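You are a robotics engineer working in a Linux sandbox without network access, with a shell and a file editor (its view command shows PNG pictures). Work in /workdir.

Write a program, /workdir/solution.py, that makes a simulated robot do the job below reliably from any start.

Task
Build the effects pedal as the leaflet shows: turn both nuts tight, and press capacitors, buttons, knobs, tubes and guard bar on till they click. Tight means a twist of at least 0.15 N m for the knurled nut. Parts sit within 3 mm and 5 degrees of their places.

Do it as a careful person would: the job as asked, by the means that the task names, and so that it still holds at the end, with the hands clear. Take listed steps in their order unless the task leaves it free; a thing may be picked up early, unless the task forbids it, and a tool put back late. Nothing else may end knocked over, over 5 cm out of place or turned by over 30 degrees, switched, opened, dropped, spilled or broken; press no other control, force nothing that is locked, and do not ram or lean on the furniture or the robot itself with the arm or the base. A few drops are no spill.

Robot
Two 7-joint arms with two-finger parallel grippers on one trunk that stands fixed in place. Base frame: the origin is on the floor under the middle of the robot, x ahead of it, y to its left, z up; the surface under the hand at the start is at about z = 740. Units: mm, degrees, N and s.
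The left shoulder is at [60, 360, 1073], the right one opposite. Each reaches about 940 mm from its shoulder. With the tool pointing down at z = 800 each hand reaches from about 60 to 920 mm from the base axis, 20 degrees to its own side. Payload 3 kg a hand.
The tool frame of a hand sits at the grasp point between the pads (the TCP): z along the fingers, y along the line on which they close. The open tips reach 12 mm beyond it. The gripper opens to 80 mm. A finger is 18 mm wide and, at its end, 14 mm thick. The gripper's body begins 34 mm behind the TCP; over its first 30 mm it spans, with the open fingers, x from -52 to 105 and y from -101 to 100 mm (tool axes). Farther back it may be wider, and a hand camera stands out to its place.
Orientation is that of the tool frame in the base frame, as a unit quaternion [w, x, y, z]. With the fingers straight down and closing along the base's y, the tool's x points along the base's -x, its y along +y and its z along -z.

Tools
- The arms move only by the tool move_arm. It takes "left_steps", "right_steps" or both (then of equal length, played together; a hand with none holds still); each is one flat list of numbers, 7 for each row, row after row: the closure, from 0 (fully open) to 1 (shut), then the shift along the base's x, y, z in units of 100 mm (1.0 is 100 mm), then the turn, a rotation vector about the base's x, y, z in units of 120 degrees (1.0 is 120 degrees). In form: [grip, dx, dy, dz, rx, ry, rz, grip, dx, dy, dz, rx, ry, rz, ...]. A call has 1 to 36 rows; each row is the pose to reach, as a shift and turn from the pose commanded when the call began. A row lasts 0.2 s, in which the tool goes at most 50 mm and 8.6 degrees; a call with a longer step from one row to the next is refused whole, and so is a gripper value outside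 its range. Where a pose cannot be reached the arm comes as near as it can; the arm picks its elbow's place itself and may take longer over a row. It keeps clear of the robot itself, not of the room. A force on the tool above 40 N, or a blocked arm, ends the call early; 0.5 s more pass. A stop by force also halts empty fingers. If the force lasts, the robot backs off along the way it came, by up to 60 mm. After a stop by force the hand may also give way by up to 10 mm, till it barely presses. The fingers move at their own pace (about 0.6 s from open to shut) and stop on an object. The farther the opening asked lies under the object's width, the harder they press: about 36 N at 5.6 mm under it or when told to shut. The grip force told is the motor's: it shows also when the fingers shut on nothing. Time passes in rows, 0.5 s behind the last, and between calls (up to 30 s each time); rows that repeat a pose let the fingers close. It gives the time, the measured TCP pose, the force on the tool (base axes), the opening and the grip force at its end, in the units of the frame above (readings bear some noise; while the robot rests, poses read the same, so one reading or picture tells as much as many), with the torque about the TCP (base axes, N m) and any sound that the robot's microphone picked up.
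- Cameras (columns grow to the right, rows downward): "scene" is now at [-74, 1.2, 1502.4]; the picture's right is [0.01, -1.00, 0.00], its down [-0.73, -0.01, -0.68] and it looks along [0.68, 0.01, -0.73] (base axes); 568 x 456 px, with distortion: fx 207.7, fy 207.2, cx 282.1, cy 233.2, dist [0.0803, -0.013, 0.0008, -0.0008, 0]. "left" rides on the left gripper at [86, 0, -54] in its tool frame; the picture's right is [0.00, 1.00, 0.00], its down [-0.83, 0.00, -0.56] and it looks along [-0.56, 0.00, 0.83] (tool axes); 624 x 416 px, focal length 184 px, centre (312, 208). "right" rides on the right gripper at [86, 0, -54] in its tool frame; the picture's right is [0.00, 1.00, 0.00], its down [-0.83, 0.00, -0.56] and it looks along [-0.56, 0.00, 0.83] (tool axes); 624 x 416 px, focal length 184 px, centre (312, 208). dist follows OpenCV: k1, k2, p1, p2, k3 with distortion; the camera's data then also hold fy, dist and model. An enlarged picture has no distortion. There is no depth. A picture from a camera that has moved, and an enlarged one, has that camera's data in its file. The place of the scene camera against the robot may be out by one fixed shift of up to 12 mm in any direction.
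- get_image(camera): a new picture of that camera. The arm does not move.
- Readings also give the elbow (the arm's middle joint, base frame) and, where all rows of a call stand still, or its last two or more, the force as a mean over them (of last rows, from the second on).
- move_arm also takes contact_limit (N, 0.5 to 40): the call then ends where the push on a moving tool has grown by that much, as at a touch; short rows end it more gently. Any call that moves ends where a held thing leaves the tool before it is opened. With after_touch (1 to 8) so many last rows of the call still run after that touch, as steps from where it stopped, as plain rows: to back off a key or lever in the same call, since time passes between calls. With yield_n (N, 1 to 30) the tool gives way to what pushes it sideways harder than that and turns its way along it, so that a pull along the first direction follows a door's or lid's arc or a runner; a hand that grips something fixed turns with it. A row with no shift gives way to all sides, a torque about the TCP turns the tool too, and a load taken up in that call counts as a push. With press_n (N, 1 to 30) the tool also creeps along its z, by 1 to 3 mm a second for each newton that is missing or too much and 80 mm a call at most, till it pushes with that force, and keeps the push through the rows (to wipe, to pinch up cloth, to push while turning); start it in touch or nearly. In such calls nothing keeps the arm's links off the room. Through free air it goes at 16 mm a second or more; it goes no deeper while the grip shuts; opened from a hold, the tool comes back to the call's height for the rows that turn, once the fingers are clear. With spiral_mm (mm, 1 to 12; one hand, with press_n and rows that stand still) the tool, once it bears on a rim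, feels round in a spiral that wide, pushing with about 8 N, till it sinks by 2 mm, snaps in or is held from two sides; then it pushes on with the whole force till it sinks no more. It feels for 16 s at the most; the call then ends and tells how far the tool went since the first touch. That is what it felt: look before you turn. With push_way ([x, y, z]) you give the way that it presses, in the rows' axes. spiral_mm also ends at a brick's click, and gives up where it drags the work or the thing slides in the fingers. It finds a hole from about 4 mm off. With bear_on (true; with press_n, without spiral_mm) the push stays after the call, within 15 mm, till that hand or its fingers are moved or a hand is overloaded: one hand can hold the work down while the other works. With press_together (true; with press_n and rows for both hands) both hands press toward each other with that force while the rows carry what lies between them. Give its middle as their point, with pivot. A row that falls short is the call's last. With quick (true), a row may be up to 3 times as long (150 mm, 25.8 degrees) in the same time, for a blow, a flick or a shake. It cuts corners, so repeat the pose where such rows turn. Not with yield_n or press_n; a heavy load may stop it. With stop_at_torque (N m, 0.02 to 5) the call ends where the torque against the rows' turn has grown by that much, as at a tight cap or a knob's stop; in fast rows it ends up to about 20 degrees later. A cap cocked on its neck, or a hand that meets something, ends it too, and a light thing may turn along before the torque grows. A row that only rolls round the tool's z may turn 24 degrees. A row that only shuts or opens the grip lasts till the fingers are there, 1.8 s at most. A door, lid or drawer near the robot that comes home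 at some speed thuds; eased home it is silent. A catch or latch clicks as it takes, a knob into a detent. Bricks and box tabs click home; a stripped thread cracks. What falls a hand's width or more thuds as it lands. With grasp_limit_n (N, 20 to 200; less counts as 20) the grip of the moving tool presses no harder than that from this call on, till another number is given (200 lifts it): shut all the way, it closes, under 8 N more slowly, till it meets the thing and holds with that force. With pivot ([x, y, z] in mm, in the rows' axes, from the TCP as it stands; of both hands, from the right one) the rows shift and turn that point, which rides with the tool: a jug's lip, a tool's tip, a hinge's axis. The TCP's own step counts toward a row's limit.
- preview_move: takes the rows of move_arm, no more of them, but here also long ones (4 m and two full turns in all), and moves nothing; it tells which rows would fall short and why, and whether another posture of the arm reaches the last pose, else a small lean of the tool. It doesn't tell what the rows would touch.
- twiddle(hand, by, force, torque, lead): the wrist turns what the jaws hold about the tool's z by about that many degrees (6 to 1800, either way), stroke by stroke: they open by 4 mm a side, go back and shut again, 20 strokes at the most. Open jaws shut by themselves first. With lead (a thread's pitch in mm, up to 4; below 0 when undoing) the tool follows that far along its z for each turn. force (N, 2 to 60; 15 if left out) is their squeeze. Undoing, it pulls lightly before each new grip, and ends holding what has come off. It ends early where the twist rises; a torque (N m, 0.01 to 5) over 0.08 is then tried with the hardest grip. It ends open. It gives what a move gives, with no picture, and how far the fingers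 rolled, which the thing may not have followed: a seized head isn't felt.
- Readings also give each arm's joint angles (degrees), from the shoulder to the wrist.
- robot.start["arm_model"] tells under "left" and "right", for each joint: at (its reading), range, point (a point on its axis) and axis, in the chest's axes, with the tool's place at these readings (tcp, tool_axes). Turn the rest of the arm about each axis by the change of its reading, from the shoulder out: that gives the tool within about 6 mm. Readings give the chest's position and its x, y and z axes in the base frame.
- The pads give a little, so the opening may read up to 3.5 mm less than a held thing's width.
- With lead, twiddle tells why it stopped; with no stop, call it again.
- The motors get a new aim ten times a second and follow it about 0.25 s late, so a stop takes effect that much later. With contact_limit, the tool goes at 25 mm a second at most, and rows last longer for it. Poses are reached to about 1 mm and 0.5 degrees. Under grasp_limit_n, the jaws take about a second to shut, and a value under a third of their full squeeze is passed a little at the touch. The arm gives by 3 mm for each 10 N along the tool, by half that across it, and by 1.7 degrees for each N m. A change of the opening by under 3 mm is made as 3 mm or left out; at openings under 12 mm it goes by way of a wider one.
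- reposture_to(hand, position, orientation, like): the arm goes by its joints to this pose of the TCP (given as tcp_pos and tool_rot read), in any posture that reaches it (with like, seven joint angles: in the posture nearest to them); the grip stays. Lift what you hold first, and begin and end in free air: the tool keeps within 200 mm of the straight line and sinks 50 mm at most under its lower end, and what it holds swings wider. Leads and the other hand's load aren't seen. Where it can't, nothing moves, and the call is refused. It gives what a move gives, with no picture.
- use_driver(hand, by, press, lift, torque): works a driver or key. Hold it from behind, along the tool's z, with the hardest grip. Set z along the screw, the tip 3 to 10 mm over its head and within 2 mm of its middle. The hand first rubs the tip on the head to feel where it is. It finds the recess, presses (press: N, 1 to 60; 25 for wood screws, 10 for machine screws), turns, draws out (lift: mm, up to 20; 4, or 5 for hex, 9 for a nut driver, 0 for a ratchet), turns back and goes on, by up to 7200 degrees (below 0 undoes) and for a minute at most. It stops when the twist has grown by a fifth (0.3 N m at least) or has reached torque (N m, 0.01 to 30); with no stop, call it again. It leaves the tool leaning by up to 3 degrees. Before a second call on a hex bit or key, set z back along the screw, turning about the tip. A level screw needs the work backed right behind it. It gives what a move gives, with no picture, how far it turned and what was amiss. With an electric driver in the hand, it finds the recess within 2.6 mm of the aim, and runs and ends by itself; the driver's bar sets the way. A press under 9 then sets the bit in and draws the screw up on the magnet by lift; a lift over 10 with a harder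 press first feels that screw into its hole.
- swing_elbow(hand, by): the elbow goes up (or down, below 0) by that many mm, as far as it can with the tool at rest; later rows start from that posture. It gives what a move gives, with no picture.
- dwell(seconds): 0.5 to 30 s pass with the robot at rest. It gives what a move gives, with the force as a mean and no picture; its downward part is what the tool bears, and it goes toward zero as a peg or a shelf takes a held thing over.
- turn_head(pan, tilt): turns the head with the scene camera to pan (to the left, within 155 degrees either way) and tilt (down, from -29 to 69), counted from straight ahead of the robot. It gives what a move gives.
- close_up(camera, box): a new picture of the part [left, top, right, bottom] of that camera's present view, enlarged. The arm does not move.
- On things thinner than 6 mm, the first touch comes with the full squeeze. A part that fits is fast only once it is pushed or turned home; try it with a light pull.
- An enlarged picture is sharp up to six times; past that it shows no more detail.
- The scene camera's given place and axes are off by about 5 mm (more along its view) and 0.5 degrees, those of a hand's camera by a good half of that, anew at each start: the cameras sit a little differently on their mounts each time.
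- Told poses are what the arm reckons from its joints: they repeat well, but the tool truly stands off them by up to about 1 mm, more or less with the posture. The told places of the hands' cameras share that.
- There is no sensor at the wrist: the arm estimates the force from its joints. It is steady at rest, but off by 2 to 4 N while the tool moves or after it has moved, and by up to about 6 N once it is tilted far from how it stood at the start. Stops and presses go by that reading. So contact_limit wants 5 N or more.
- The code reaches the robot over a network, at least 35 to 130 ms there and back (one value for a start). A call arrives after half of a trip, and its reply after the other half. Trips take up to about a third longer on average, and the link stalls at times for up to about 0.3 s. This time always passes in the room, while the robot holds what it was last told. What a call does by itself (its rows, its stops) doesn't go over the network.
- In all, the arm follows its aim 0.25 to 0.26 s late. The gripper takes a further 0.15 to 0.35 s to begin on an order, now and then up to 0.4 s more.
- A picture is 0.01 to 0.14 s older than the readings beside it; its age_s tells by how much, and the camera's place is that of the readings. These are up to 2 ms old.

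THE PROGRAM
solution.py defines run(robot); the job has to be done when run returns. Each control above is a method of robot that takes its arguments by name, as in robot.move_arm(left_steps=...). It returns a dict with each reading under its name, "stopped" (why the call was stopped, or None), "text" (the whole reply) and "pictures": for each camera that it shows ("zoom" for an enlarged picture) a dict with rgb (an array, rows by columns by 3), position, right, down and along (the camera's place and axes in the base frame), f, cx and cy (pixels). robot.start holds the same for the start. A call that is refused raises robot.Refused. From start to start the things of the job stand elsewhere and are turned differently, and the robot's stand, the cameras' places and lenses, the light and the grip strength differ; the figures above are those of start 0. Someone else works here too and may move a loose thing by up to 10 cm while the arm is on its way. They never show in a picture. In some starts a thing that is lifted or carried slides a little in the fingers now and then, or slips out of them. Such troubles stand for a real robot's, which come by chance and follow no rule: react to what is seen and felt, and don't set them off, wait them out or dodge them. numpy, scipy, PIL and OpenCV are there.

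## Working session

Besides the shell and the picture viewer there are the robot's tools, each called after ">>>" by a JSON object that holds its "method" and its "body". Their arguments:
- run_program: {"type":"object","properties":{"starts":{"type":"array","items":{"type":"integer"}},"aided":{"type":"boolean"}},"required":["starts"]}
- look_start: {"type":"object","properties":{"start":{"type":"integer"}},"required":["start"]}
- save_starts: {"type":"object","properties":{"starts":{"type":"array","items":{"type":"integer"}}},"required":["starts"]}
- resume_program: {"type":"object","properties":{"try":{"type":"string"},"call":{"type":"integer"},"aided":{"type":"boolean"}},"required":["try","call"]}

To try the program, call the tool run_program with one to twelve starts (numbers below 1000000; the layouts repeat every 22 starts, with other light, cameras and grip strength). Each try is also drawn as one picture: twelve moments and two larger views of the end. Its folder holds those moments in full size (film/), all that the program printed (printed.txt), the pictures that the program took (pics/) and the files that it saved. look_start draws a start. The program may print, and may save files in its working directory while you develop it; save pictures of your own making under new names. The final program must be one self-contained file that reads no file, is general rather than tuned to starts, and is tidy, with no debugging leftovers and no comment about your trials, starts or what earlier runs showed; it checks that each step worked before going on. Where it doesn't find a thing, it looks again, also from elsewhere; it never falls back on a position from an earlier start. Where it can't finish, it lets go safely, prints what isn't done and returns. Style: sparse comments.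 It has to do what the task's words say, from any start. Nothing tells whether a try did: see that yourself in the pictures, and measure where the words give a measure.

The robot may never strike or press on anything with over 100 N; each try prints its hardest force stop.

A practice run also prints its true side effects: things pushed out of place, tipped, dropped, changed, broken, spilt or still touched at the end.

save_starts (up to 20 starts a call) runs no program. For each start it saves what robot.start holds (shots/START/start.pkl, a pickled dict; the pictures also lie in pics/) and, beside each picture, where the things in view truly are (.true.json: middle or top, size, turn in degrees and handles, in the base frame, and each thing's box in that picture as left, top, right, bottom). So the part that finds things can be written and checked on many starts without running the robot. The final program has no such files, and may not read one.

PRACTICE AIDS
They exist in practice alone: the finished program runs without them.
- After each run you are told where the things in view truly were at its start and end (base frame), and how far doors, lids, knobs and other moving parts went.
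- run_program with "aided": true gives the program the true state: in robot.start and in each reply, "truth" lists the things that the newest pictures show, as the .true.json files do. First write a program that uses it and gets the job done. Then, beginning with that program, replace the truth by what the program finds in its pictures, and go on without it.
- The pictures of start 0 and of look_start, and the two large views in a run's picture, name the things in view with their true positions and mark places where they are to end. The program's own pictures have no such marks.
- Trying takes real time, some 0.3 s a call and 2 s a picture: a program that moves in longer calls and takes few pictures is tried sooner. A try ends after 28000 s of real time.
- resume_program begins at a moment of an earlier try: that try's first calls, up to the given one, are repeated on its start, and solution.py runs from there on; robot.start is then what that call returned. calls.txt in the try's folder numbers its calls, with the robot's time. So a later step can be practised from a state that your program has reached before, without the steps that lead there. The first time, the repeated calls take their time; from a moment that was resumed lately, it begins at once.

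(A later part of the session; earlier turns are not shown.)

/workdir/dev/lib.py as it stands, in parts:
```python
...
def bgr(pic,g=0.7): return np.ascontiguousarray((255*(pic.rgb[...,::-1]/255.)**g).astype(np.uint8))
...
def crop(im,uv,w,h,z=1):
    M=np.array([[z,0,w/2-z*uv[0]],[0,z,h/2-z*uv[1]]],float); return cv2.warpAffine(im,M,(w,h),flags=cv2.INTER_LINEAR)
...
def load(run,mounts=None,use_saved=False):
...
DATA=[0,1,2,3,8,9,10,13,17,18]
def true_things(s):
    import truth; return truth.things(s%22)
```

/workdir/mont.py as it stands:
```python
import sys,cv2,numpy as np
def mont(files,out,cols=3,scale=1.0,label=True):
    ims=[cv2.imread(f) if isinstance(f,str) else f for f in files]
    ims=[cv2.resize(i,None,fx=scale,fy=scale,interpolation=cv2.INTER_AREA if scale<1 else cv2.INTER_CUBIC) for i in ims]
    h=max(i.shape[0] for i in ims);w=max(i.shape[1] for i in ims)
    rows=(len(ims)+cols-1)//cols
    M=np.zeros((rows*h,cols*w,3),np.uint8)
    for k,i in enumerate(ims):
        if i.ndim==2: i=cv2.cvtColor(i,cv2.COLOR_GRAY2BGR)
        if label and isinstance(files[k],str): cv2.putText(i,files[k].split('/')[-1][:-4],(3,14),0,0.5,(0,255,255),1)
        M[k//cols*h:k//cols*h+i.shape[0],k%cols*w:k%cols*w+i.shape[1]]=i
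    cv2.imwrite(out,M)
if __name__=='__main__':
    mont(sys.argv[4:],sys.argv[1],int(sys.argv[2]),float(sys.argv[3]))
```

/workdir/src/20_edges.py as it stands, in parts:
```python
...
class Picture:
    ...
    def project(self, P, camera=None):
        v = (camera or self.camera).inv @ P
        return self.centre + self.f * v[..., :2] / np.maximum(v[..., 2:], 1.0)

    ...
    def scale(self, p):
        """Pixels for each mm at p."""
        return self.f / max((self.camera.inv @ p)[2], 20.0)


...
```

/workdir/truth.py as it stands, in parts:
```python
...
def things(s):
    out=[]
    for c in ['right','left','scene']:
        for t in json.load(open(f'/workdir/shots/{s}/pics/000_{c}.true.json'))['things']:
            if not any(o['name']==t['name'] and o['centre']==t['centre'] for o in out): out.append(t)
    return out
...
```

```bash
cd /workdir; cat src/00*.py; cat src/30_arms.py; cat dev/lib.py; cat dev/c1.py
```

```text
# ---------------------------------------------------------------- the arms

DOWN = np.diag([-1.0, 1.0, -1.0])
TIP, PAD, FINGER = 12.1, 8.75, 14.1
EYE = vec(85.7, 0, -53.8)
EYE_AXES = vec([0, 1, 0], [-0.828, 0, -0.561], [-0.561, 0, 0.828]).T


class Trouble(Exception):
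    pass


def downward(yaw):
    return turn(Z, yaw) @ DOWN


def finger_solids(width):
    steps = ((0, FINGER, -6.4, TIP), (8, 20, -15, -6.4), (9, 26, -34, -15))
    return [Box((-PAD, PAD), (s * (width / 2 + a), s * (width / 2 + b)), (lo, hi))
            for s in (-1, 1) for a, b, lo, hi in steps]


def hand_solids(width):
    return finger_solids(width) + [Box((-12, 12), (-101, 101), (-50, -34)), Box((-20, 20), (-101, 101), (-110, -50))]


def finger_points(width):
    levels = ((TIP, 4.5, 0, FINGER), (10.8, 7.4, 0, FINGER), (7.5, PAD, 0, FINGER), (3, PAD, 0, FINGER),
              (-2, PAD, 0, FINGER), (-7, PAD, 0, 15), (-14, 10, 12, 20), (-22, 11, 10, 26), (-29, 11, 10, 26))
    return vec(*[(u * x, s * (width / 2 + y), z) for z, x, a, b in levels for s in (-1, 1)
                 for u in (-1, -0.35, 0.35, 1) for y in np.linspace(a, b, 4)])


def body_points():
    P = [(u * x, y, z) for x, z, end in ((11, -34, 88), (14, -46, 100), (18, -66, 101), (23, -100, 101))
         for u in (-1, 0, 1) for y in np.linspace(-end, end, 21)]
    P += [(x, y, z) for x, z in ((-28, -42), (-40, -42), (-52, -42), (-52, -58), (-52, -74), (-52, -90))
          for y in (-18, -6, 6, 18)]
    P += [(x, y, z) for x, z in ((88, -44), (79, -51), (70, -58), (97, -58), (106, -72), (60, -72), (40, -80))
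          for y in (-13, 0, 13)]
    P += [r * heading(a) + z * Z for r, z in ((48, -110), (88, -135), (60, -200)) for a in range(0, 360, 15)]
    return vec(*P)


BODY = body_points()


class Arm:
    def __init__(self, rig, name):
        self.rig, self.robot, self.name = rig, rig.robot, name
        self.side = 1 if name == "left" else -1
        start = self.robot.start
        chest = Pose(start["chest position"], np.array(start["chest axes"]).T)
        self.shoulder = chest @ start["arm_model"][name]["point"][0]
        self.lens = start["pictures"][name]
        self.mount, self.opening, self.parked = Mount(), 80.0, False

    def reading(self, key):
        return self.rig.state[f"{self.name}_{key}"]

    @property
    def pose(self):
        w, x, y, z = self.reading("tool_rot")
        return Pose(self.reading("tcp_pos"), Rotation.from_quat([x, y, z, w]).as_matrix())

    @property
    def width(self):
        return float(self.reading("width"))

    @property
    def force(self):
        return np.array(self.reading("contact_force"), float)

    def azimuth(self, p):
        return bearing(p - self.shoulder)

    def wrist(self, pose):
        """The tool's lean, its yaw, and how far that yaw is from the middle of the last joint's range."""
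        lean = swing(-Z, pose.axis)
        middle = self.azimuth(pose.p - 207 * pose.axis) - 45 * self.side
        off = wrap(bearing(-(lean.T @ pose.R)[:, 0]) - middle)
        return rotvec(lean), middle + off, off

    def slack(self, pose):
        """How much further the arm could stretch, in mm."""
        d = pose.p - 207 * pose.axis - self.shoulder
        along = d @ pose.axis
        return 719 - np.hypot(along, norm(d - along * pose.axis) - 88)

    def reaches(self, pose, slack=8):
        outward = unit((pose.p - self.shoulder) * vec(1, 1, 0))
        return (self.slack(pose) > slack and abs(self.wrist(pose)[2]) < 142 and self.side * pose.p[1] > -170
                and pose.axis @ outward > -0.6 and pose.axis[2] < -0.6)

    def between(self, a, b, shares):
        (lean0, yaw0, _), (lean1, yaw1, _) = self.wrist(a), self.wrist(b)
        return [Pose(a.p + s * (b.p - a.p), spin(lean0 + s * (lean1 - lean0)) @ downward(yaw0 + s * (yaw1 - yaw0)))
                for s in shares]

    def leg(self, a, b, step):
        (lean0, yaw0, _), (lean1, yaw1, _) = self.wrist(a), self.wrist(b)
        n = max(norm(b.p - a.p) / step, (norm(lean1 - lean0) + 1.1 * abs(yaw1 - yaw0)) / 8)
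        pace = np.ones(int(np.ceil(n + 1e-6)))
        if n > 2 and step > 10:
            pace = np.r_[0.5, pace[1:], 0.5]
        return self.between(a, b, np.cumsum(pace) / pace.sum())

    def rows(self, poses):
        start = self.pose
        return [float(v) for pose in poses for v in (1 - self.opening / 80, *(start.gap(pose) / np.repeat([100, 120], 3)))]

    def play(self, poses, **options):
        self.parked = False
        return self.rig.call("move_arm", **{self.name + "_steps": self.rows(poses)}, **options)

    def move(self, *goals, step=45, **options):
        """Goes through the goals; tells whether it got to the last one unstopped."""
        path, here = [], self.pose
        for goal in goals:
            path += self.leg(here, goal, step)
            here = goal
        while path:
            n = 1
            while n < min(35, len(path)) and norm(self.pose.gap(path[n])[3:]) < 160:
                n += 1
            rows, path = path[:n], path[n:]
            reply = self.play(rows + rows[-1:], **options)
            miss = self.pose.gap(rows[-1])
            if reply["stopped"] or norm(miss[:3]) > 4 or norm(miss[3:]) > 1.5:
                return False
        return True

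    def shift(self, d, **options):
        return self.move(self.pose.shifted(d), **options)

    def grip(self, opening):
        self.opening = float(np.clip(opening, 0, 80))
        self.play([self.pose] * 3)
        return self.width

    def look(self, points, margin=0.0):
        """An enlarged picture that takes in the points."""
        height, width = self.lens["rgb"].shape[:2]
        v = (self.pose @ Pose(EYE, EYE_AXES) @ self.mount.error).inv @ np.reshape(points, (-1, 3))
        depth = np.maximum(v[:, 2:], 30)
        uv = vec(self.lens["cx"], self.lens["cy"]) + self.lens["f"] * v[:, :2] / depth
        pad = self.lens["f"] * margin / depth * np.linalg.norm(v, axis=1, keepdims=True) / depth
        lo, hi, full = (uv - pad).min(0), (uv + pad).max(0), vec(width, height)
        size = full * np.clip(((hi - lo) / full).max(), 1 / 6, 1)
        corner = np.clip((lo + hi - size) / 2, 0, full - size)
        reply = self.rig.call("close_up", camera=self.name, box=[int(round(v)) for v in (*corner, *(corner + size))])
        return self.picture(reply["pictures"]["zoom"])

    def picture(self, data):
        blinds = [(arm.pose, hand_solids(arm.width)) for arm in self.rig.arms]
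        picture = Picture(data, self.mount, self.pose, blinds)
        picture.arm = self
        note_picture(picture)  #DEV
        return picture


class Rig:
    def __init__(self, robot):
        self.robot, self.state, self.heard = robot, dict(robot.start), ""
        self.arms = self.left, self.right = Arm(self, "left"), Arm(self, "right")

    def other(self, arm):
        return self.right if arm is self.left else self.left

    def call(self, tool, **arguments):
        reply = getattr(self.robot, tool)(**arguments)
        self.state.update(reply)
        self.heard += reply["text"]
        note_call(tool, arguments, reply)  #DEV
        return reply
import sys,glob,pickle,os,importlib,types
sys.path.insert(0,'/workdir'); sys.path.insert(0,'/workdir/dev')
from mont import mont
for _f in sorted(glob.glob('/workdir/src/*.py')): exec(compile(open(_f).read(),_f,'exec'))
np.set_printoptions(precision=2,suppress=True,linewidth=170)
def bgr(pic,g=0.7): return np.ascontiguousarray((255*(pic.rgb[...,::-1]/255.)**g).astype(np.uint8))
def overlay(pic,model,pose,im=None,col=None,up=1):
    im=bgr(pic) if im is None else im
    t=Trace(pic,model,pose)
    if len(t.P)==0: return im
    t.match(2); m=t.misses(pose)
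    for uv,w,e in zip(t.uv,t.weight,m):
        cv2.circle(im,(int(round(uv[0]*4)),int(round(uv[1]*4))),4,col or ((0,255,0) if w>0.5 and abs(e)<1.5 else (255,0,255)),-1,cv2.LINE_AA,2)
    return im
def crop(im,uv,w,h,z=1):
    M=np.array([[z,0,w/2-z*uv[0]],[0,z,h/2-z*uv[1]]],float); return cv2.warpAffine(im,M,(w,h),flags=cv2.INTER_LINEAR)
def orthop(pic,O,ex,ey,ru,rv,res=0.2,grid=10):
    u=np.arange(ru[0],ru[1],res); v=np.arange(rv[1],rv[0],-res)
    P=np.array(O,float)+u[None,:,None]*np.array(ex,float)+v[:,None,None]*np.array(ey,float)
    im=cv2.remap(bgr(pic),pic.project(P).astype(np.float32),None,cv2.INTER_CUBIC)
    o=im.copy()
    for g in range(int(np.ceil(ru[0]/grid))*grid,int(ru[1])+1,grid):
        x=int(round((g-ru[0])/res)); cv2.line(o,(x,0),(x,im.shape[0]),(0,255,0),1); cv2.putText(im,str(g),(x+2,10),0,0.35,(0,255,255))
    for g in range(int(np.ceil(rv[0]/grid))*grid,int(rv[1])+1,grid):
        y=int(round((rv[1]-g)/res)); cv2.line(o,(0,y),(im.shape[1],y),(0,255,0),1); cv2.putText(im,str(g),(1,y-2),0,0.35,(0,255,255))
    return cv2.addWeighted(im,0.75,o,0.25,0)
def fitdims(dims,items,mounts,reaches=(4,2.5,1.5,1,0.6,0.5),fixed=()):
    """items: list of (pose,[pics]); fits dims, poses, mounts"""
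    keys=[k for k in dims if k not in fixed]; dims=dict(dims); poses=[i[1] for i in items]
    nm=len(mounts); d0=dict(dims); base=[m.error for m in mounts]
    x=np.zeros(len(keys)+6*len(items)+6*nm)
    def un(x):
        d=dict(d0); d.update({k:d0[k]+v for k,v in zip(keys,x)}); o=len(keys)
        return d,[p.nudged(x[o+6*i:o+6*i+6]) for i,p in enumerate(poses)],[b.nudged(x[o+6*len(items)+6*i:][:6]) for i,b in enumerate(base)]
    for reach in reaches:
        d,ps,ms=un(x)
        for m,e in zip(mounts,ms): m.error=e
        tr=[]
        for i,(make,_,pics,_) in enumerate(items):
            for p in pics:
                mod=make(d); t=Trace(p,mod,ps[i])
                if len(t.P)<4: continue
                t.match(max(2,round(reach*p.scale(ps[i].p))))
                eye=ps[i].inv@p.camera.p; E=np.concatenate(mod.edges(eye))[:,0]
                from scipy.spatial import cKDTree
                idx=cKDTree(E).query(t.P)[1]; D=[]
                for k in keys:
                    for h in (1e-3,-1e-3):
                        dd=dict(d); dd[k]+=h; E2=np.concatenate(make(dd).edges(eye))[:,0]
                        if E2.shape==E.shape: D.append((E2-E)[idx]/h); break
                    else: D.append(0*t.P)
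                tr.append((i,t,t.P.copy(),np.array(D).reshape(len(keys),len(t.P),3)))
        x0=x.copy()
        def mis(x):
            _,ps,ms=un(x); out=[]
            for i,t,P,D in tr:
                t.P=P+np.tensordot((x-x0)[:len(keys)],D,1)
                e=ms[mounts.index(t.picture.mount)] if t.picture.mount in mounts else t.picture.mount.error
                out.append(t.misses(ps[i],t.picture.told@e))
            return np.concatenate(out)
        w=np.concatenate([t.weight for _,t,_,_ in tr])
        x=solve(mis,w,[1]*len(keys)+[v for i in items for v in i[3]]+[3,3,3,.3,.3,.3]*nm,x,max(1,reach*1.2))
        r=mis(x); print('reach',reach,'q',np.mean(w/(1+(r/1.5)**4)).round(2),end='; ')
    d,ps,ms=un(x)
    for m,e in zip(mounts,ms): m.error=e
    print(); print({k:round(float(v),2) for k,v in d.items()})
    for p,i in zip(ps,items):
        if i[3][0]>.01: print('pose',p.p,rotvec(p.R))
    for m in mounts: print('mount',m.error.p,rotvec(m.error.R))
    return d,ps
import json
class FakeArm:
    def __init__(s,n): s.name=n
def load(run,mounts=None,use_saved=False):
    idx=pickle.load(open(run+'/index.pkl','rb')); files=sorted(glob.glob(run+'/pics/*_zoom.png'),key=lambda f:int(os.path.basename(f).split('_')[0]))
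    M=mounts or {'left':Mount(),'right':Mount()}
    class L:
        def __len__(s): return min(len(idx),len(files))
        def __getitem__(s,i):
            e=idx[i]; d=json.load(open(files[i][:-4]+'.json')); d['rgb']=cv2.imread(files[i])[...,::-1]
            m=M[e['hand']]
            if use_saved: m=Mount(); m.error=Pose(*e['mount'])
            p=Picture(d,m,Pose(*e['tool']),[(Pose(*a),hand_solids(w)) for a,w in e['arms']]); p.tag=e['tag']; p.hand=e['hand']; p.truth=e['truth']; p.id=i; p.arm=FakeArm(e['hand'])
            p.width_mm=e['arms'][0 if e['hand']=='left' else 1][1]
            return p
        def tagged(s,t,hand=None): return [s[i] for i in range(len(s)) if idx[i]['tag'].startswith(t) and hand in(None,idx[i]['hand'])]
    l=L(); l.idx=idx; l.mounts=M; return l
DATA=[0,1,2,3,8,9,10,13,17,18]
def true_things(s):
    import truth; return truth.things(s%22)
def run(robot):
    rig=Rig(robot); T=robot.start['truth']
    B=[np.array(t['centre'])-[0,0,34] for t in T if 'base' in t['name']][0]
    def park(a): a.move(Pose((400,a.side*450,1050),downward(0)))
    for a in rig.arms:
        o=rig.other(a); park(o)
        a.move(Pose((B[0]-40,B[1]+a.side*170,1060),downward(0)))
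        DEV['tag']='wide'; a.look([a.pose@vec(0,-900,0),a.pose@vec(0,900,0)])
        DEV['tag']='survey'
        for x in (-120,80):
            for y in (60,270):
                a.look([B+vec(x+u,a.side*y+v,0) for u in(-115,115) for v in(-120,120)])
        for yaw,lean in ((0,0),(-70*a.side,12),(50*a.side,-12)):
            R=turn(Z,yaw)@turn(Y,lean)@DOWN
            a.move(Pose(B+vec(-15,0,200)-heading(yaw)*40-R@EYE,R))
            DEV['tag']='base'; a.look([B+vec(u,v,w) for u in(-62,62) for v in(-80,80) for w in(0,40)],5)
            if yaw==0: DEV['tag']='pads'; a.look([a.pose@vec(u,v,w) for u in(-9,9) for v in(-55,55) for w in(-7,12)],4)
        for t in sorted(T,key=lambda t:t['centre'][1]):
            c=np.array(t['centre'])
            if 'base' in t['name'] or (c[1]>0)!=(a.side>0): continue
            az=a.azimuth(c); D=norm((c-a.shoulder)[:2]); big=max(t['size'])>100
            for s in(-1,1):
                R=downward(az); p=a.shoulder+heading(az)*min(D+30,750,(B[0]+80-60)/heading(az)[0])+heading(az+90)*s*50; p[2]=B[2]+(170 if big else 125)
                a.move(Pose(p,R)); DEV['tag']='close '+t['name']+' %d %d'%(c[0],c[1]); a.look(c,max(t['size'])*0.6+18)cat: 'src/00*.py': No such file or directory
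```

```bash
cd /workdir; cat dev/m1.py dev/m4.py dev/v1.py truth.py mont.py; python3 -c "
import truth
for s in (0,1):
    for t in truth.things(s): print(t)
" | cut -c1-220 | head -60
```

```text
from lib import *
S=pickle.load(open('/workdir/runs/004_start0/shots.pkl','rb'))+pickle.load(open('/workdir/runs/005_start0/shots.pkl','rb'))
M={'left':Mount(),'right':Mount()}
P={}
for s in S: P.setdefault(s['name'],[]).append(Picture(s,M[s['cam']]))
def base(d):
    so=[Box((-62,62),(-80,80),(0,d['fl'])),Box((-d['px'],d['px']),(-d['py'],d['py']),(0,d['pl']))]
    sw=[Box((d['sx']-d['sa'],d['sx']+d['sa']),(s*d['sy']-d['sb'],s*d['sy']+d['sb']),(d['pl'],d['sh'])) for s in(-1,1)]
    th=[Post(d['tr'],(d['sh'],d['th']),(d['sx'],s*d['sy'])) for s in(-1,1)]
    pl=[Post(d['pr'],(d['th'],68),(d['sx'],s*d['sy'])) for s in(-1,1)]
    br=[Box((d['bx']-d['ba'],d['bx']+d['ba']),(s*d['bi'],s*d['bo']),(d['pl'],d['bh'])) for s in(-1,1)]
    ar=[Box((d['bx']+t*d['ba'],d['bx']+t*d['bb']),(s*d['be'],s*d['bo']),(d['pl'],d['bh'])) for s in(-1,1) for t in(-1,1)]
    st=[Post(d['or'],(d['pl'],d['oh']),(x,s*d['oy'])) for s in(-1,1) for x in(d['o1'],d['o2'])]
    pin=[Post(d['nr'],(d['oh'],d['nh']),(d['o1'],s*d['oy'])) for s in(-1,1)]
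    def edges(eye):
        return [frame((-62,62),(-80,80),d['fl'],LIGHT,4)]+[box_outline(b,eye,BLUE) for b in sw]+[box_outline(b,eye,DARK) for b in br+ar]+[post_outline(p,eye,YELLOW,12) for p in st]+[limbs(p,eye,ANY) for p in th+pl+pin]+[rim(d['pr'],68,ANY,p.at) for p in pl]
    return Model(so+sw+th+pl+br+ar+st+pin,edges)
dims=dict(fl=2,px=59,py=77,pl=6,sx=-34,sy=52,sa=10,sb=10,sh=41,tr=6,th=57,pr=4,bx=-32,ba=18.5,bb=15.8,bi=21,bo=24,be=10.5,bh=12,oy=63,o1=8,o2=52,oh=11,nr=1.6,nh=20); dims['or']=4.3
pics=P['base']+P['baseside']
P0=Pose((655,-60,749))
d,ps=fitdims(base,dims,[(P0,pics)],[M['right']],fixed=list(dims),posespread=[1,1,.2,.1,.1,.3],reaches=(6,4,3,2,1))
d,ps=fitdims(base,dims,[(ps[0],pics+P['based'])],[M['right']],fixed=('px','py'),posespread=[1,1,.2,.1,.1,.3],reaches=(2,1.5,1,1,.6,.5))
mont([overlay(p,base(d),ps[0]) for p in [pics[0],pics[1],pics[3],pics[4],P['based'][0],P['based'][2]]],'/tmp/m.png',3)
pickle.dump((M['right'].error.p,M['right'].error.R),open('/tmp/mr.pkl','wb'))
exec(open('m1.py').read().split("pics=P['base']")[0].replace("rim(d['pr'],68,ANY,p.at)","rim(d['pr']-.4,d['top'],ANY,p.at)").replace("(d['th'],68)","(d['th'],d['top'])"))
dims.update({'fl': 4.5, 'pl': 12.4, 'sx': -36.05, 'sy': 51.89, 'sa': 9.83, 'sb': 9.63, 'sh': 45.3, 'th': 59.0,'top':68, 'bx': -34.07, 'bi': 20.68, 'bo': 23.41, 'be': 10.13, 'bh': 19, 'oy': 62.43, 'o1': 3.91, 'o2': 47.85, 'oh': 17.1, 'nr': 1.97, 'nh': 25.0})
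dims.update(pt=9.4,mt=14.1,tz=11.2,py0=0)
def pads(w):
    def make(d):
        E=[]
        for s in(-1,1):
            a=s*(w/2+d['py0']); b=s*(w/2+d['pt']); c=s*(w/2+d['mt'])
            E+=[line((8.75,b,-5),(8.75,b,6),s*Y,DARK,.7),line((8.75,c,-5),(8.75,c,6),s*Y,ANY,.7),line((7.1,a+s,d['tz']),(7.1,c-s,d['tz']),Z,ANY,.7),
                line((8.75,a+s,-6.4),(8.75,b-2*s,-6.4),Z,ANY,.7),line((-8.75,a+s,-6.4),(-8.75,b-2*s,-6.4),-X,ANY,.7)]
            if w>30: E+=[line((3,a,-6.4),(8,a,-6.4),-s*Y,ANY,.7),line((-8,a,-6.4),(-3,a,-6.4),-s*Y,ANY,.7)]
        return Model([],lambda eye:E)
    return make
own=[s for s in S if s['name'].startswith('own') and len(s['name'])>3]
e=Pose(*pickle.load(open('/tmp/mr.pkl','rb'))); M['right'].error=e.shifted(-3.9*vec(0,-.56,.83))
items=[(pads(float(s['name'][3:])),Pose(*s['rightp']),[Picture(s,M['right'])],[.001]*6) for s in own]
pics=P['base']+P['baseside']+P['based']
items=[(base,Pose((655,-60,749)),pics,[2,2,2,.1,.1,.3])]+items
d,ps=fitdims(dims,items,[M['right']],fixed=('px','py','th','nh'),reaches=(2,1.5,1,.6,.5))
ims=[overlay(i[2][0],i[0](d),p) for i,p in list(zip(items,ps))[1:3]]
b=ps[0]
ims.append(orthop(P['baseside'][0],b@vec(-36,52,0),-Y,Z,(-20,20),(35,75),0.1,5))
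ims.append(orthop(P['baseside'][1],b@vec(4,-62.5,0),X,Z,(-20,20),(0,40),0.1,5))
pickle.dump((M['right'].error.p,M['right'].error.R),open('/tmp/mr2.pkl','wb'))
def cover(d):
    so=[Box((-62,62),(-80,80),(0,d['h']))]+[Post(d['gr'],(d['h'],d['gh']),(d['gx'],s*d['gy'])) for s in(-1,1)]
    def edges(eye):
        return [box_outline(so[0],eye,RED,4)]+[rim(d['r1'],d['h'],-RED,(d['x1'],s*d['y1'])) for s in(-1,1)]+[rim(d['r2'],d['h'],-RED,(d['x2'],s*d['y2']),16) for s in(-1,0,1)]+[rim(d['r3'],d['h'],-RED,(d['x3'],s*d['y3']),36) for s in(-1,1)]+[rim(d['gr'],d['gh'],-RED,p.at) for p in so[1:]]+[rim(d['gi'],d['gh'],DARK,p.at,12) for p in so[1:]]
    return Model(so,edges)
cd=dict(h=42,gr=7,gh=47,gx=38,gy=58,gi=3.4,r1=6.8,x1=-36,y1=52,r2=5.3,x2=6,y2=44,r3=12.2,x3=40,y3=24)
cp=P['cover']+P['coverside']+P['coverhole']
d,ps=fitdims(cd,[(cover,Pose((690,185,749)),cp,[2,2,.2,.1,.1,.5])],[M['left']],fixed=list(cd),reaches=(5,3,2,1))
d,ps=fitdims(cd,[(cover,ps[0],cp,[2,2,.2,.1,.1,.5])],[M['left']],reaches=(2,1.5,1,.6,.5))
ims.append(overlay(cp[3],cover(d),ps[0]))
def board(d):
    pl=Box((-28,28),(-68,68),(0,d['t']))
    so=[Post(d['sr'],(d['t'],d['sh']),(d['sx'],s*d['sy'])) for s in(-1,1)]
    po=[Post(d['pr'],(d['t'],d['ph']),(d['px'],s*d['py'])) for s in(-1,0,1)]
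    bu=[Post(d['br'],(d['ph'],d['bh']),p.at) for p in po]; sh=[Post(d['hr'],(d['bh'],d['top']),p.at) for p in po]
    ri=[Post(d['cr'],(d['t'],d['ch']),(d['cx'],s*d['cy'])) for s in(-1,1)]
    def edges(eye):
        return [box_outline(pl,eye,GREEN)]+[post_outline(p,eye,ANY) for p in so+po+sh]+[limbs(p,eye,YELLOW) for p in bu]+[rim(d['si'],d['sh'],DARK,p.at) for p in so]+[post_outline(p,eye,-GREEN) for p in ri]+[rim(d['ci'],d['ch'],GREEN,p.at) for p in ri]+[rim(d['or'],d['t'],-GREEN,(d['ox'],s*d['oy']),12) for s in(-1,1)]
    return Model([pl]+so+po+bu+sh+ri,edges)
bd=dict(t=1.6,sr=11,sh=19,sx=12,sy=24,si=7,pr=8,ph=11,px=-20,py=44,br=4,bh=30,hr=3,top=43,cr=10,ch=5,cx=12,cy=54,ci=7.6,ox=-22,oy=62.5); bd['or']=2.7
bp=P['board']+P['boardside']
best=max((Fit(board(bd),Pose(vec(557,211,777)-R@vec(0,0,21.5),R),bp,[5,5,5,5,5,5],(4,3,2,1)) for R in [turn(Z,153)@spin(vec(a,b,0)) for a,b in((5,0),(-5,0),(0,5),(0,-5))]),key=lambda f:f.quality)
d,ps=fitdims(bd,[(board,best.pose,bp,[2,2,2,2,2,2])],[],reaches=(3,2,1.5,1,.6,.5))
ims+=[overlay(bp[i],board(d),ps[0]) for i in(0,3)]
ims.append(orthop(bp[3],ps[0]@vec(d['px'],0,0),ps[0].R@Y,ps[0].R@Z,(-25,25),(0,48),0.115,5))
ims.append(orthop(bp[3],ps[0]@vec(d['sx'],24,0),ps[0].R@Y,ps[0].R@Z,(-20,45),(-5,30),0.115,5))
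mont(ims,'/tmp/m.png',3)
from lib import *
ims=[]
for s in (0,3,9,13,17,18):
    L=load(f'/workdir/runs/007_start{s}'); B=np.array([t['centre'] for t in true_things(s) if 'base' in t['name']][0])-[0,0,34]
    u=np.arange(430,-430,-1.); v=np.arange(260,-260,-1.)
    P=B+u[None,:,None]*Y+v[:,None,None]*X
    out=np.zeros(P.shape,np.uint8)
    for p in L.tagged('wide')+L.tagged('survey'):
        ok=p.shows(P); c=p.colour(P); 
        if p.tag=='wide': ok&=(P[...,1]>B[1])==(p.hand=='left')
        out[ok]=c[ok][:,::-1]
    for g in range(-400,401,100): cv2.line(out,(430-g,0),(430-g,8),(0,255,255))
    for g in range(-200,201,50): cv2.line(out,(0,260-g),(8,260-g),(0,255,255))
    ims.append(out)
mont(ims,'/tmp/m.png',2)
import json,glob,pickle,numpy as np
def things(s):
    out=[]
    for c in ['right','left','scene']:
        for t in json.load(open(f'/workdir/shots/{s}/pics/000_{c}.true.json'))['things']:
            if not any(o['name']==t['name'] and o['centre']==t['centre'] for o in out): out.append(t)
    return out
if __name__=='__main__':
  for s in range(22):
    d=pickle.load(open(f'shots/{s}/start.pkl','rb'))
    print('--',s,d['left_tcp_pos'],d['right_tcp_pos'],d['chest position'],d['head pan, tilt'])
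    print('   '+'; '.join(f"{t['name'].split()[-1] if 'knob' not in t['name'] else t['name'].split()[0]} {[int(x) for x in t['centre']]} y{t['yaw']:.0f} t{t['tilt']}" for t in sorted(things(s),key=lambda t:t['name'])))
import sys,cv2,numpy as np
def mont(files,out,cols=3,scale=1.0,label=True):
    ims=[cv2.imread(f) if isinstance(f,str) else f for f in files]
    ims=[cv2.resize(i,None,fx=scale,fy=scale,interpolation=cv2.INTER_AREA if scale<1 else cv2.INTER_CUBIC) for i in ims]
    h=max(i.shape[0] for i in ims);w=max(i.shape[1] for i in ims)
    rows=(len(ims)+cols-1)//cols
    M=np.zeros((rows*h,cols*w,3),np.uint8)
    for k,i in enumerate(ims):
        if i.ndim==2: i=cv2.cvtColor(i,cv2.COLOR_GRAY2BGR)
        if label and isinstance(files[k],str): cv2.putText(i,files[k].split('/')[-1][:-4],(3,14),0,0.5,(0,255,255),1)
        M[k//cols*h:k//cols*h+i.shape[0],k%cols*w:k%cols*w+i.shape[1]]=i
    cv2.imwrite(out,M)
if __name__=='__main__':
    mont(sys.argv[4:],sys.argv[1],int(sys.argv[2]),float(sys.argv[3]))
{'name': 'circuit board', 'centre': [557.0, 211.0, 777.0], 'size': [136.0, 56.0, 43.0], 'yaw': 63.0, 'tilt': 5, 'foot_top_z': [749.0, 805.0], 'box': [511, 141, 578, 194]}
{'name': 'transformer', 'centre': [524.0, -37.0, 761.0], 'size': [40.0, 30.0, 24.0], 'yaw': 139.0, 'tilt': 0, 'foot_top_z': [749.0, 773.0], 'box': [420, 141, 451, 168]}
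{'name': 'pedal cover', 'centre': [690.0, 185.0, 772.0], 'size': [160.0, 124.0, 47.0], 'yaw': -90.0, 'tilt': 0, 'foot_top_z': [749.0, 796.0], 'handles': [[747.0, 161.0, 787.0]], 'box': [453, 195, 560, 244]}
{'name': 'blue capacitor', 'centre': [772.0, -10.0, 756.0], 'size': [14.0, 14.0, 20.0], 'yaw': 145.0, 'tilt': 90, 'foot_top_z': [748.0, 764.0], 'box': [406, 237, 415, 245]}
{'name': 'blue capacitor', 'centre': [723.0, 53.0, 756.0], 'size': [14.0, 14.0, 20.0], 'yaw': 123.0, 'tilt': 90, 'foot_top_z': [748.0, 764.0], 'box': [436, 223, 444, 232]}
{'name': 'knurled nut', 'centre': [533.0, -301.0, 754.0], 'size': [24.0, 24.0, 10.0], 'yaw': 96.0, 'tilt': 0, 'foot_top_z': [749.0, 759.0], 'box': [300, 152, 311, 164]}
{'name': 'knurled nut', 'centre': [477.0, -332.0, 754.0], 'size': [24.0, 24.0, 10.0], 'yaw': -31.0, 'tilt': 0, 'foot_top_z': [749.0, 759.0], 'box': [283, 123, 295, 136]}
{'name': 'foot button', 'centre': [755.0, -173.0, 756.0], 'size': [23.0, 23.0, 15.0], 'yaw': 64.0, 'tilt': 0, 'foot_top_z': [749.0, 764.0], 'box': [349, 232, 358, 242]}
{'name': 'foot button', 'centre': [672.0, -335.0, 756.0], 'size': [23.0, 23.0, 15.0], 'yaw': 96.0, 'tilt': 0, 'foot_top_z': [749.0, 764.0], 'box': [289, 207, 298, 218]}
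{'name': 'cream knob', 'centre': [481.0, -246.0, 757.0], 'size': [19.0, 19.0, 17.0], 'yaw': -93.0, 'tilt': 0, 'foot_top_z': [749.0, 766.0], 'box': [329, 126, 339, 138]}
{'name': 'yellow knob', 'centre': [792.0, -274.0, 757.0], 'size': [19.0, 19.0, 17.0], 'yaw': -60.0, 'tilt': 0, 'foot_top_z': [749.0, 766.0], 'box': [314, 242, 320, 251]}
{'name': 'teal knob', 'centre': [829.0, -319.0, 749.0], 'size': [19.0, 19.0, 17.0], 'yaw': -103.0, 'tilt': 86, 'foot_top_z': [736.0, 762.0], 'box': [298, 249, 305, 258]}
{'name': 'amplifier tube', 'centre': [483.0, -104.0, 759.0], 'size': [21.0, 20.0, 57.0], 'yaw': -49.0, 'tilt': 92, 'foot_top_z': [746.0, 772.0], 'box': [397, 120, 416, 146]}
{'name': 'amplifier tube', 'centre': [705.0, -274.0, 759.0], 'size': [21.0, 20.0, 57.0], 'yaw': 110.0, 'tilt': 92, 'foot_top_z': [746.0, 772.0], 'box': [311, 214, 323, 232]}
{'name': 'guard bar', 'centre': [740.0, -290.0, 783.0], 'size': [127.0, 11.0, 63.0], 'yaw': -90.0, 'tilt': 0, 'foot_top_z': [752.0, 815.0], 'box': [287, 232, 336, 249]}
{'name': 'pedal base', 'centre': [655.0, -60.0, 783.0], 'size': [160.0, 124.0, 68.0], 'yaw': -90.0, 'tilt': 0, 'foot_top_z': [749.0, 817.0], 'box': [368, 183, 448, 226]}
{'name': 'circuit board', 'centre': [500.0, 285.0, 778.0], 'size': [136.0, 56.0, 43.0], 'yaw': -90.0, 'tilt': 0, 'foot_top_z': [757.0, 800.0], 'box': [563, 116, 624, 156]}
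{'name': 'transformer', 'centre': [507.0, 155.0, 761.0], 'size': [40.0, 30.0, 24.0], 'yaw': 94.0, 'tilt': 0, 'foot_top_z': [749.0, 773.0], 'box': [512, 129, 563, 153]}
{'name': 'pedal cover', 'centre': [632.0, 333.0, 772.0], 'size': [160.0, 124.0, 47.0], 'yaw': -7.0, 'tilt': 0, 'foot_top_z': [749.0, 796.0], 'handles': [[663.0, 387.0, 787.0]], 'box': [518, 162, 624, 249]}
{'name': 'blue capacitor', 'centre': [417.0, -181.0, 756.0], 'size': [14.0, 14.0, 20.0], 'yaw': 68.0, 'tilt': 90, 'foot_top_z': [748.0, 764.0], 'box': [316, 58, 332, 80]}
{'name': 'blue capacitor', 'centre': [441.0, 296.0, 756.0], 'size': [14.0, 14.0, 20.0], 'yaw': 77.0, 'tilt': 90, 'foot_top_z': [748.0, 764.0]}
{'name': 'knurled nut', 'centre': [477.0, -161.0, 754.0], 'size': [24.0, 24.0, 10.0], 'yaw': 165.0, 'tilt': 0, 'foot_top_z': [749.0, 759.0], 'box': [327, 110, 344, 129]}
{'name': 'knurled nut', 'centre': [484.0, -70.0, 754.0], 'size': [24.0, 24.0, 10.0], 'yaw': -158.0, 'tilt': 0, 'foot_top_z': [749.0, 759.0], 'box': [386, 116, 404, 133]}
{'name': 'foot button', 'centre': [398.0, -57.0, 751.0], 'size': [23.0, 23.0, 15.0], 'yaw': -92.0, 'tilt': 90, 'foot_top_z': [738.0, 765.0], 'box': [409, 42, 433, 60]}
{'name': 'foot button', 'centre': [717.0, -59.0, 756.0], 'size': [23.0, 23.0, 15.0], 'yaw': -133.0, 'tilt': 0, 'foot_top_z': [749.0, 764.0], 'box': [368, 232, 380, 244]}
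{'name': 'cream knob', 'centre': [707.0, 85.0, 757.0], 'size': [19.0, 19.0, 17.0], 'yaw': 130.0, 'tilt': 0, 'foot_top_z': [749.0, 766.0], 'box': [434, 229, 447, 240]}
{'name': 'yellow knob', 'centre': [627.0, -204.0, 757.0], 'size': [19.0, 19.0, 17.0], 'yaw': -153.0, 'tilt': 0, 'foot_top_z': [749.0, 766.0], 'box': [303, 198, 313, 210]}
{'name': 'teal knob', 'centre': [627.0, -62.0, 757.0], 'size': [19.0, 19.0, 17.0], 'yaw': -177.0, 'tilt': 0, 'foot_top_z': [749.0, 766.0], 'box': [375, 198, 387, 210]}
{'name': 'amplifier tube', 'centre': [511.0, 81.0, 759.0], 'size': [21.0, 20.0, 57.0], 'yaw': -154.0, 'tilt': 92, 'foot_top_z': [746.0, 772.0], 'box': [465, 131, 508, 155]}
{'name': 'amplifier tube', 'centre': [741.0, -114.0, 759.0], 'size': [21.0, 20.0, 57.0], 'yaw': 153.0, 'tilt': 92, 'foot_top_z': [746.0, 772.0], 'box': [336, 239, 359, 253]}
{'name': 'guard bar', 'centre': [690.0, -190.0, 783.0], 'size': [127.0, 11.0, 63.0], 'yaw': -90.0, 'tilt': 0, 'foot_top_z': [752.0, 815.0], 'box': [284, 227, 347, 249]}
{'name': 'pedal base', 'centre': [605.0, 40.0, 783.0], 'size': [160.0, 124.0, 68.0], 'yaw': -90.0, 'tilt': 0, 'foot_top_z': [749.0, 817.0], 'box': [387, 161, 506, 219]}
```

View /workdir/start0/pics/000_scene.png

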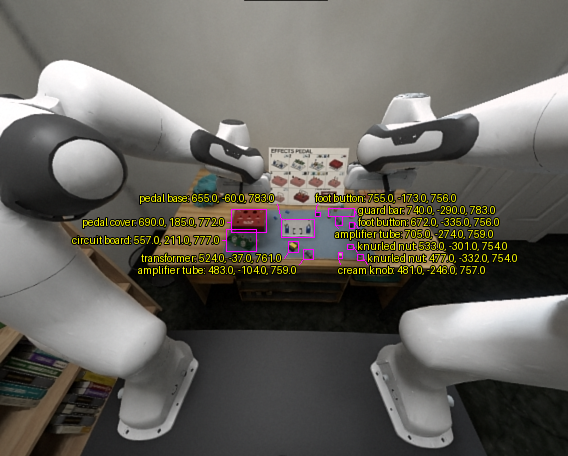

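```bash
cd /workdir/dev; python3 v1.py; python3 ../truth.py > /dev/null 2>&1; cd ..; python3 - <<'E'
import truth,numpy as np
for s in range(22):
    T=truth.things(s); B=[np.array(t['centre']) for t in T if 'base' in t['name']][0]
    print(s,'B',B[:2].astype(int),len(T),'; '.join(f"{t['name'].split()[-1][:3] if 'knob' not in t['name'] else t['name'].split()[0][:3]} {int(t['centre'][0])},{int(t['centre'][1])}"+(f" t{t['tilt']}" if t['tilt']>3 and not('tube' in t['name'] and abs(t['tilt']-92)<2) and not ('capac' in t['name'] and t['tilt']==90) else '')+(' UP' if 'capac' in t['name'] and t['tilt']<10 else '') for t in sorted(T,key=lambda t:t['name']) if 'base' not in t['name'] and 'bar' not in t['name']))
E
```

```text
0 B [655 -60] 16 tub 483,-104; tub 705,-274; cap 772,-10; cap 723,53; boa 557,211 t5; cre 481,-246; but 755,-173; but 672,-335; nut 533,-301; nut 477,-332; cov 690,185; tea 829,-319 t86; tra 524,-37; yel 792,-274
1 B [605  40] 16 tub 511,81; tub 741,-114; cap 417,-181; cap 441,296; boa 500,285; cre 707,85; but 398,-57 t90; but 717,-59; nut 477,-161; nut 484,-70; cov 632,333; tea 627,-62; tra 507,155; yel 627,-204
2 B [605 -60] 16 tub 456,-29; tub 705,-62; cap 643,-300; cap 730,77; boa 470,158 t6; cre 735,-142; but 444,-123; but 404,-173 t27; nut 569,-246; nut 575,-301; cov 640,185; tea 659,-178; tra 602,65; yel 436,-256
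3 B [605  40] 16 tub 405,-310; tub 741,-72; cap 429,-64; cap 513,5; boa 483,278 t8; cre 394,-182 t90; but 453,-164; but 595,-123; nut 472,-3; nut 694,11; cov 654,310; tea 730,-236; tra 527,-116; yel 424,-107
4 B [605 -60] 16 tub 422,-130; tub 486,-134; cap 422,-326 t89; cap 435,-182; boa 466,191 t4; cre 430,-265; but 511,-248; but 630,-313; nut 731,-70; nut 605,-236; cov 643,223; tea 528,-173; tra 681,-186; yel 520,-45
5 B [705 -10] 16 tub 581,-121; tub 683,-174; cap 550,26; cap 579,135; boa 600,235; cre 625,-202; but 835,-65; but 525,-80; nut 686,123; nut 592,-75; cov 740,235; tea 816,52; tra 767,-130; yel 755,-262
6 B [655 -10] 16 tub 483,-131; tub 786,-132; cap 456,140; cap 627,117; boa 563,265 t5; cre 504,-29; but 754,43; but 788,-201; nut 623,153; nut 672,-120; cov 743,211; tea 538,38; tra 468,242; yel 443,-76 t90
7 B [655 -10] 16 tub 668,-254; tub 799,-277; cap 762,-76; cap 566,75; boa 550,235; cre 442,-185 t90; but 488,130; but 507,-142; nut 475,-62; nut 596,-203; cov 701,272; tea 518,-10; tra 593,-156; yel 445,-348 t86
8 B [605  40] 16 tub 638,-108; tub 489,59; cap 404,-278 UP; cap 518,102; boa 461,322 t11; cre 745,-233; but 482,-210; but 728,-75; nut 431,-192; nut 500,-78; cov 640,285; tea 431,65; tra 539,162; yel 607,-149
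9 B [455 -10] 16 tub 549,-77; tub 278,-296; cap 563,70; cap 275,28; boa 293,268; cre 584,-12; but 283,-179; but 338,-91; nut 277,-90; nut 390,-239; cov 496,283; tea 506,-137; tra 421,137; yel 269,-22
10 B [755  90] 16 tub 580,-22; tub 659,-150; cap 658,90; cap 892,-90; boa 606,185; cre 863,155; but 627,-41; but 622,72; nut 729,-54; nut 567,51; cov 822,339; tea 546,-109 t86; tra 756,224; yel 809,-102
11 B [705 -60] 16 tub 744,-206; tub 602,-61; cap 581,-152; cap 503,-318; boa 593,115 t5; cre 811,-197; but 803,85; but 543,-166; nut 576,-289; nut 530,-270; cov 742,209; tea 609,-7; tra 501,-65 t38; yel 753,-317
12 B [755 -10] 16 tub 812,-136; tub 589,-221; cap 870,-260; cap 662,-117; boa 625,224; cre 668,-169; but 821,108; but 807,-211; nut 605,114; nut 753,-265; cov 790,235; tea 685,119; tra 621,-67; yel 597,-260
13 B [755 -10] 16 tub 785,-124; tub 862,-57; cap 753,109; cap 588,-96; boa 654,142; cre 551,-160 t86; but 569,-3; but 756,-235; nut 876,-299; nut 888,-135; cov 786,276; tea 645,-128; tra 681,-207; yel 711,-257
14 B [605 -10] 16 tub 591,-241; tub 498,-247; cap 557,128; cap 639,-190; boa 500,235; cre 731,-226; but 428,-43; but 703,-8; nut 457,120; nut 704,-94; cov 640,235; tea 732,129; tra 426,60; yel 416,-233
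15 B [705 -10] 16 tub 523,39; tub 563,-78; cap 504,-268; cap 825,-261; boa 564,164 t12; cre 574,-32; but 617,9; but 600,-204; nut 645,117; nut 545,-275; cov 744,260; tea 516,-77; tra 584,-156; yel 609,-292
16 B [705  40] 16 tub 518,-129; tub 590,-13; cap 839,-88; cap 813,-33; boa 600,285; cre 530,-191; but 598,-60; but 822,37; nut 582,-148; nut 517,115; cov 744,319; tea 694,-148; tra 566,164; yel 749,-165
17 B [705  40] 16 tub 596,-67; tub 714,-181; cap 527,157; cap 594,-191; boa 561,268 t5; cre 738,-109; but 797,-32; but 685,-125; nut 508,-103 t32; nut 819,-84; cov 750,271; tea 521,-161; tra 607,49; yel 547,-7
18 B [755 -10] 16 tub 623,-38; tub 600,-92; cap 547,-179; cap 619,-165; boa 655,117; cre 764,-180; but 793,-220; but 696,-188; nut 577,-267; nut 775,-124; cov 833,261; tea 843,-149; tra 552,262 t29; yel 791,-280
19 B [705  90] 16 tub 565,-3; tub 662,-121; cap 831,155; cap 585,211; boa 539,346 t7; cre 833,-80; but 516,38; but 833,-1; nut 666,-57; nut 809,95; cov 744,312; tea 831,-155; tra 522,-175; yel 614,-133
20 B [655  90] 16 tub 636,-46; tub 487,67; cap 781,-134; cap 689,-28; boa 529,350 t7; cre 784,-199; but 580,199; but 513,-123; nut 488,-78; nut 785,-10; cov 690,335; tea 560,37; tra 758,223; yel 522,23
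21 B [655 -60] 16 tub 581,-296; tub 632,-229; cap 751,-198; cap 767,-344; boa 543,202 t5; cre 668,-232; but 588,68; but 626,-189; nut 468,-330; nut 478,-200; cov 690,185; tea 711,-165; tra 773,59; yel 552,-156
```

View /tmp/m.png

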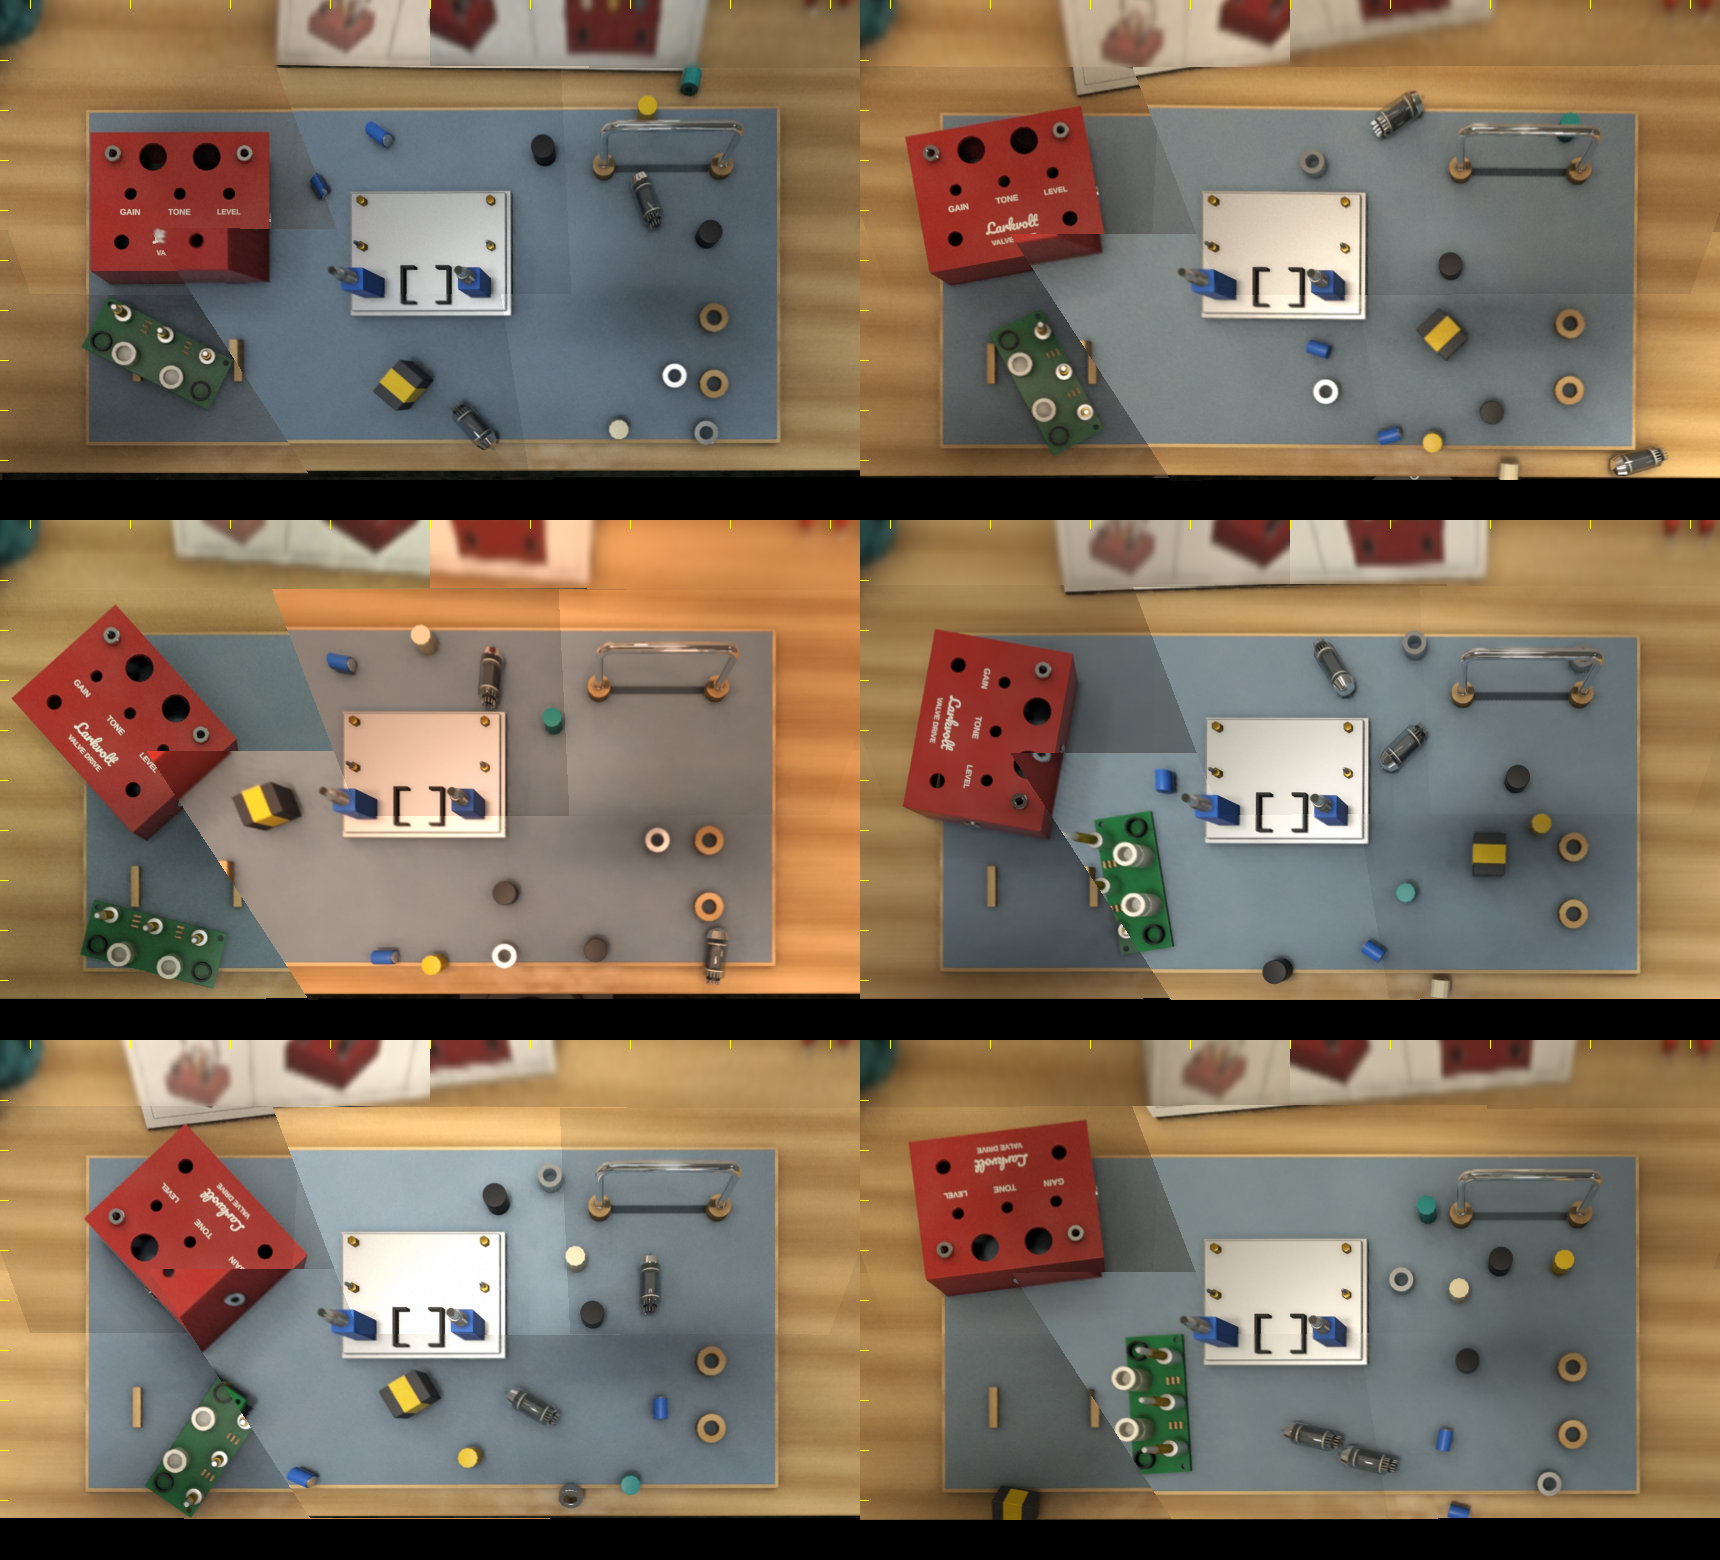

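```bash
cd /workdir/dev; cat > v2.py <<'E'
from lib import *
kinds=sys.argv[1].split(','); N=int(sys.argv[2]); W=int(sys.argv[3]); ims=[]
Ls={s:load(f'/workdir/runs/007_start{s}') for s in DATA}
for k in kinds:
    got=[]
    for s in DATA:
        L=Ls[s]
        for i,e in enumerate(L.idx[:len(L)]):
            if e['tag'].startswith('close') and k in e['tag']: got.append((s,i))
    for s,i in [got[j] for j in np.linspace(0,len(got)-1,N).astype(int)]:
        p=Ls[s][i]; x,y=map(float,p.tag.split()[-2:])
        t=min(true_things(s),key=lambda t:np.hypot(t['centre'][0]-x,t['centre'][1]-y)); c=np.array(t['centre'])
        im=crop(bgr(p,1),p.project(c),W,W,W/(max(t['size'])*1.35+10)/p.scale(c)); cv2.putText(im,f'{s}:{i}',(2,12),0,.4,(0,255,255)); ims.append(im)
mont(ims,'/tmp/m.png',int(sys.argv[4]))
E
python3 v2.py capacitor,nut,button,cream,teal,transformer,tube 9 190 9
```

```text
(no output)
```

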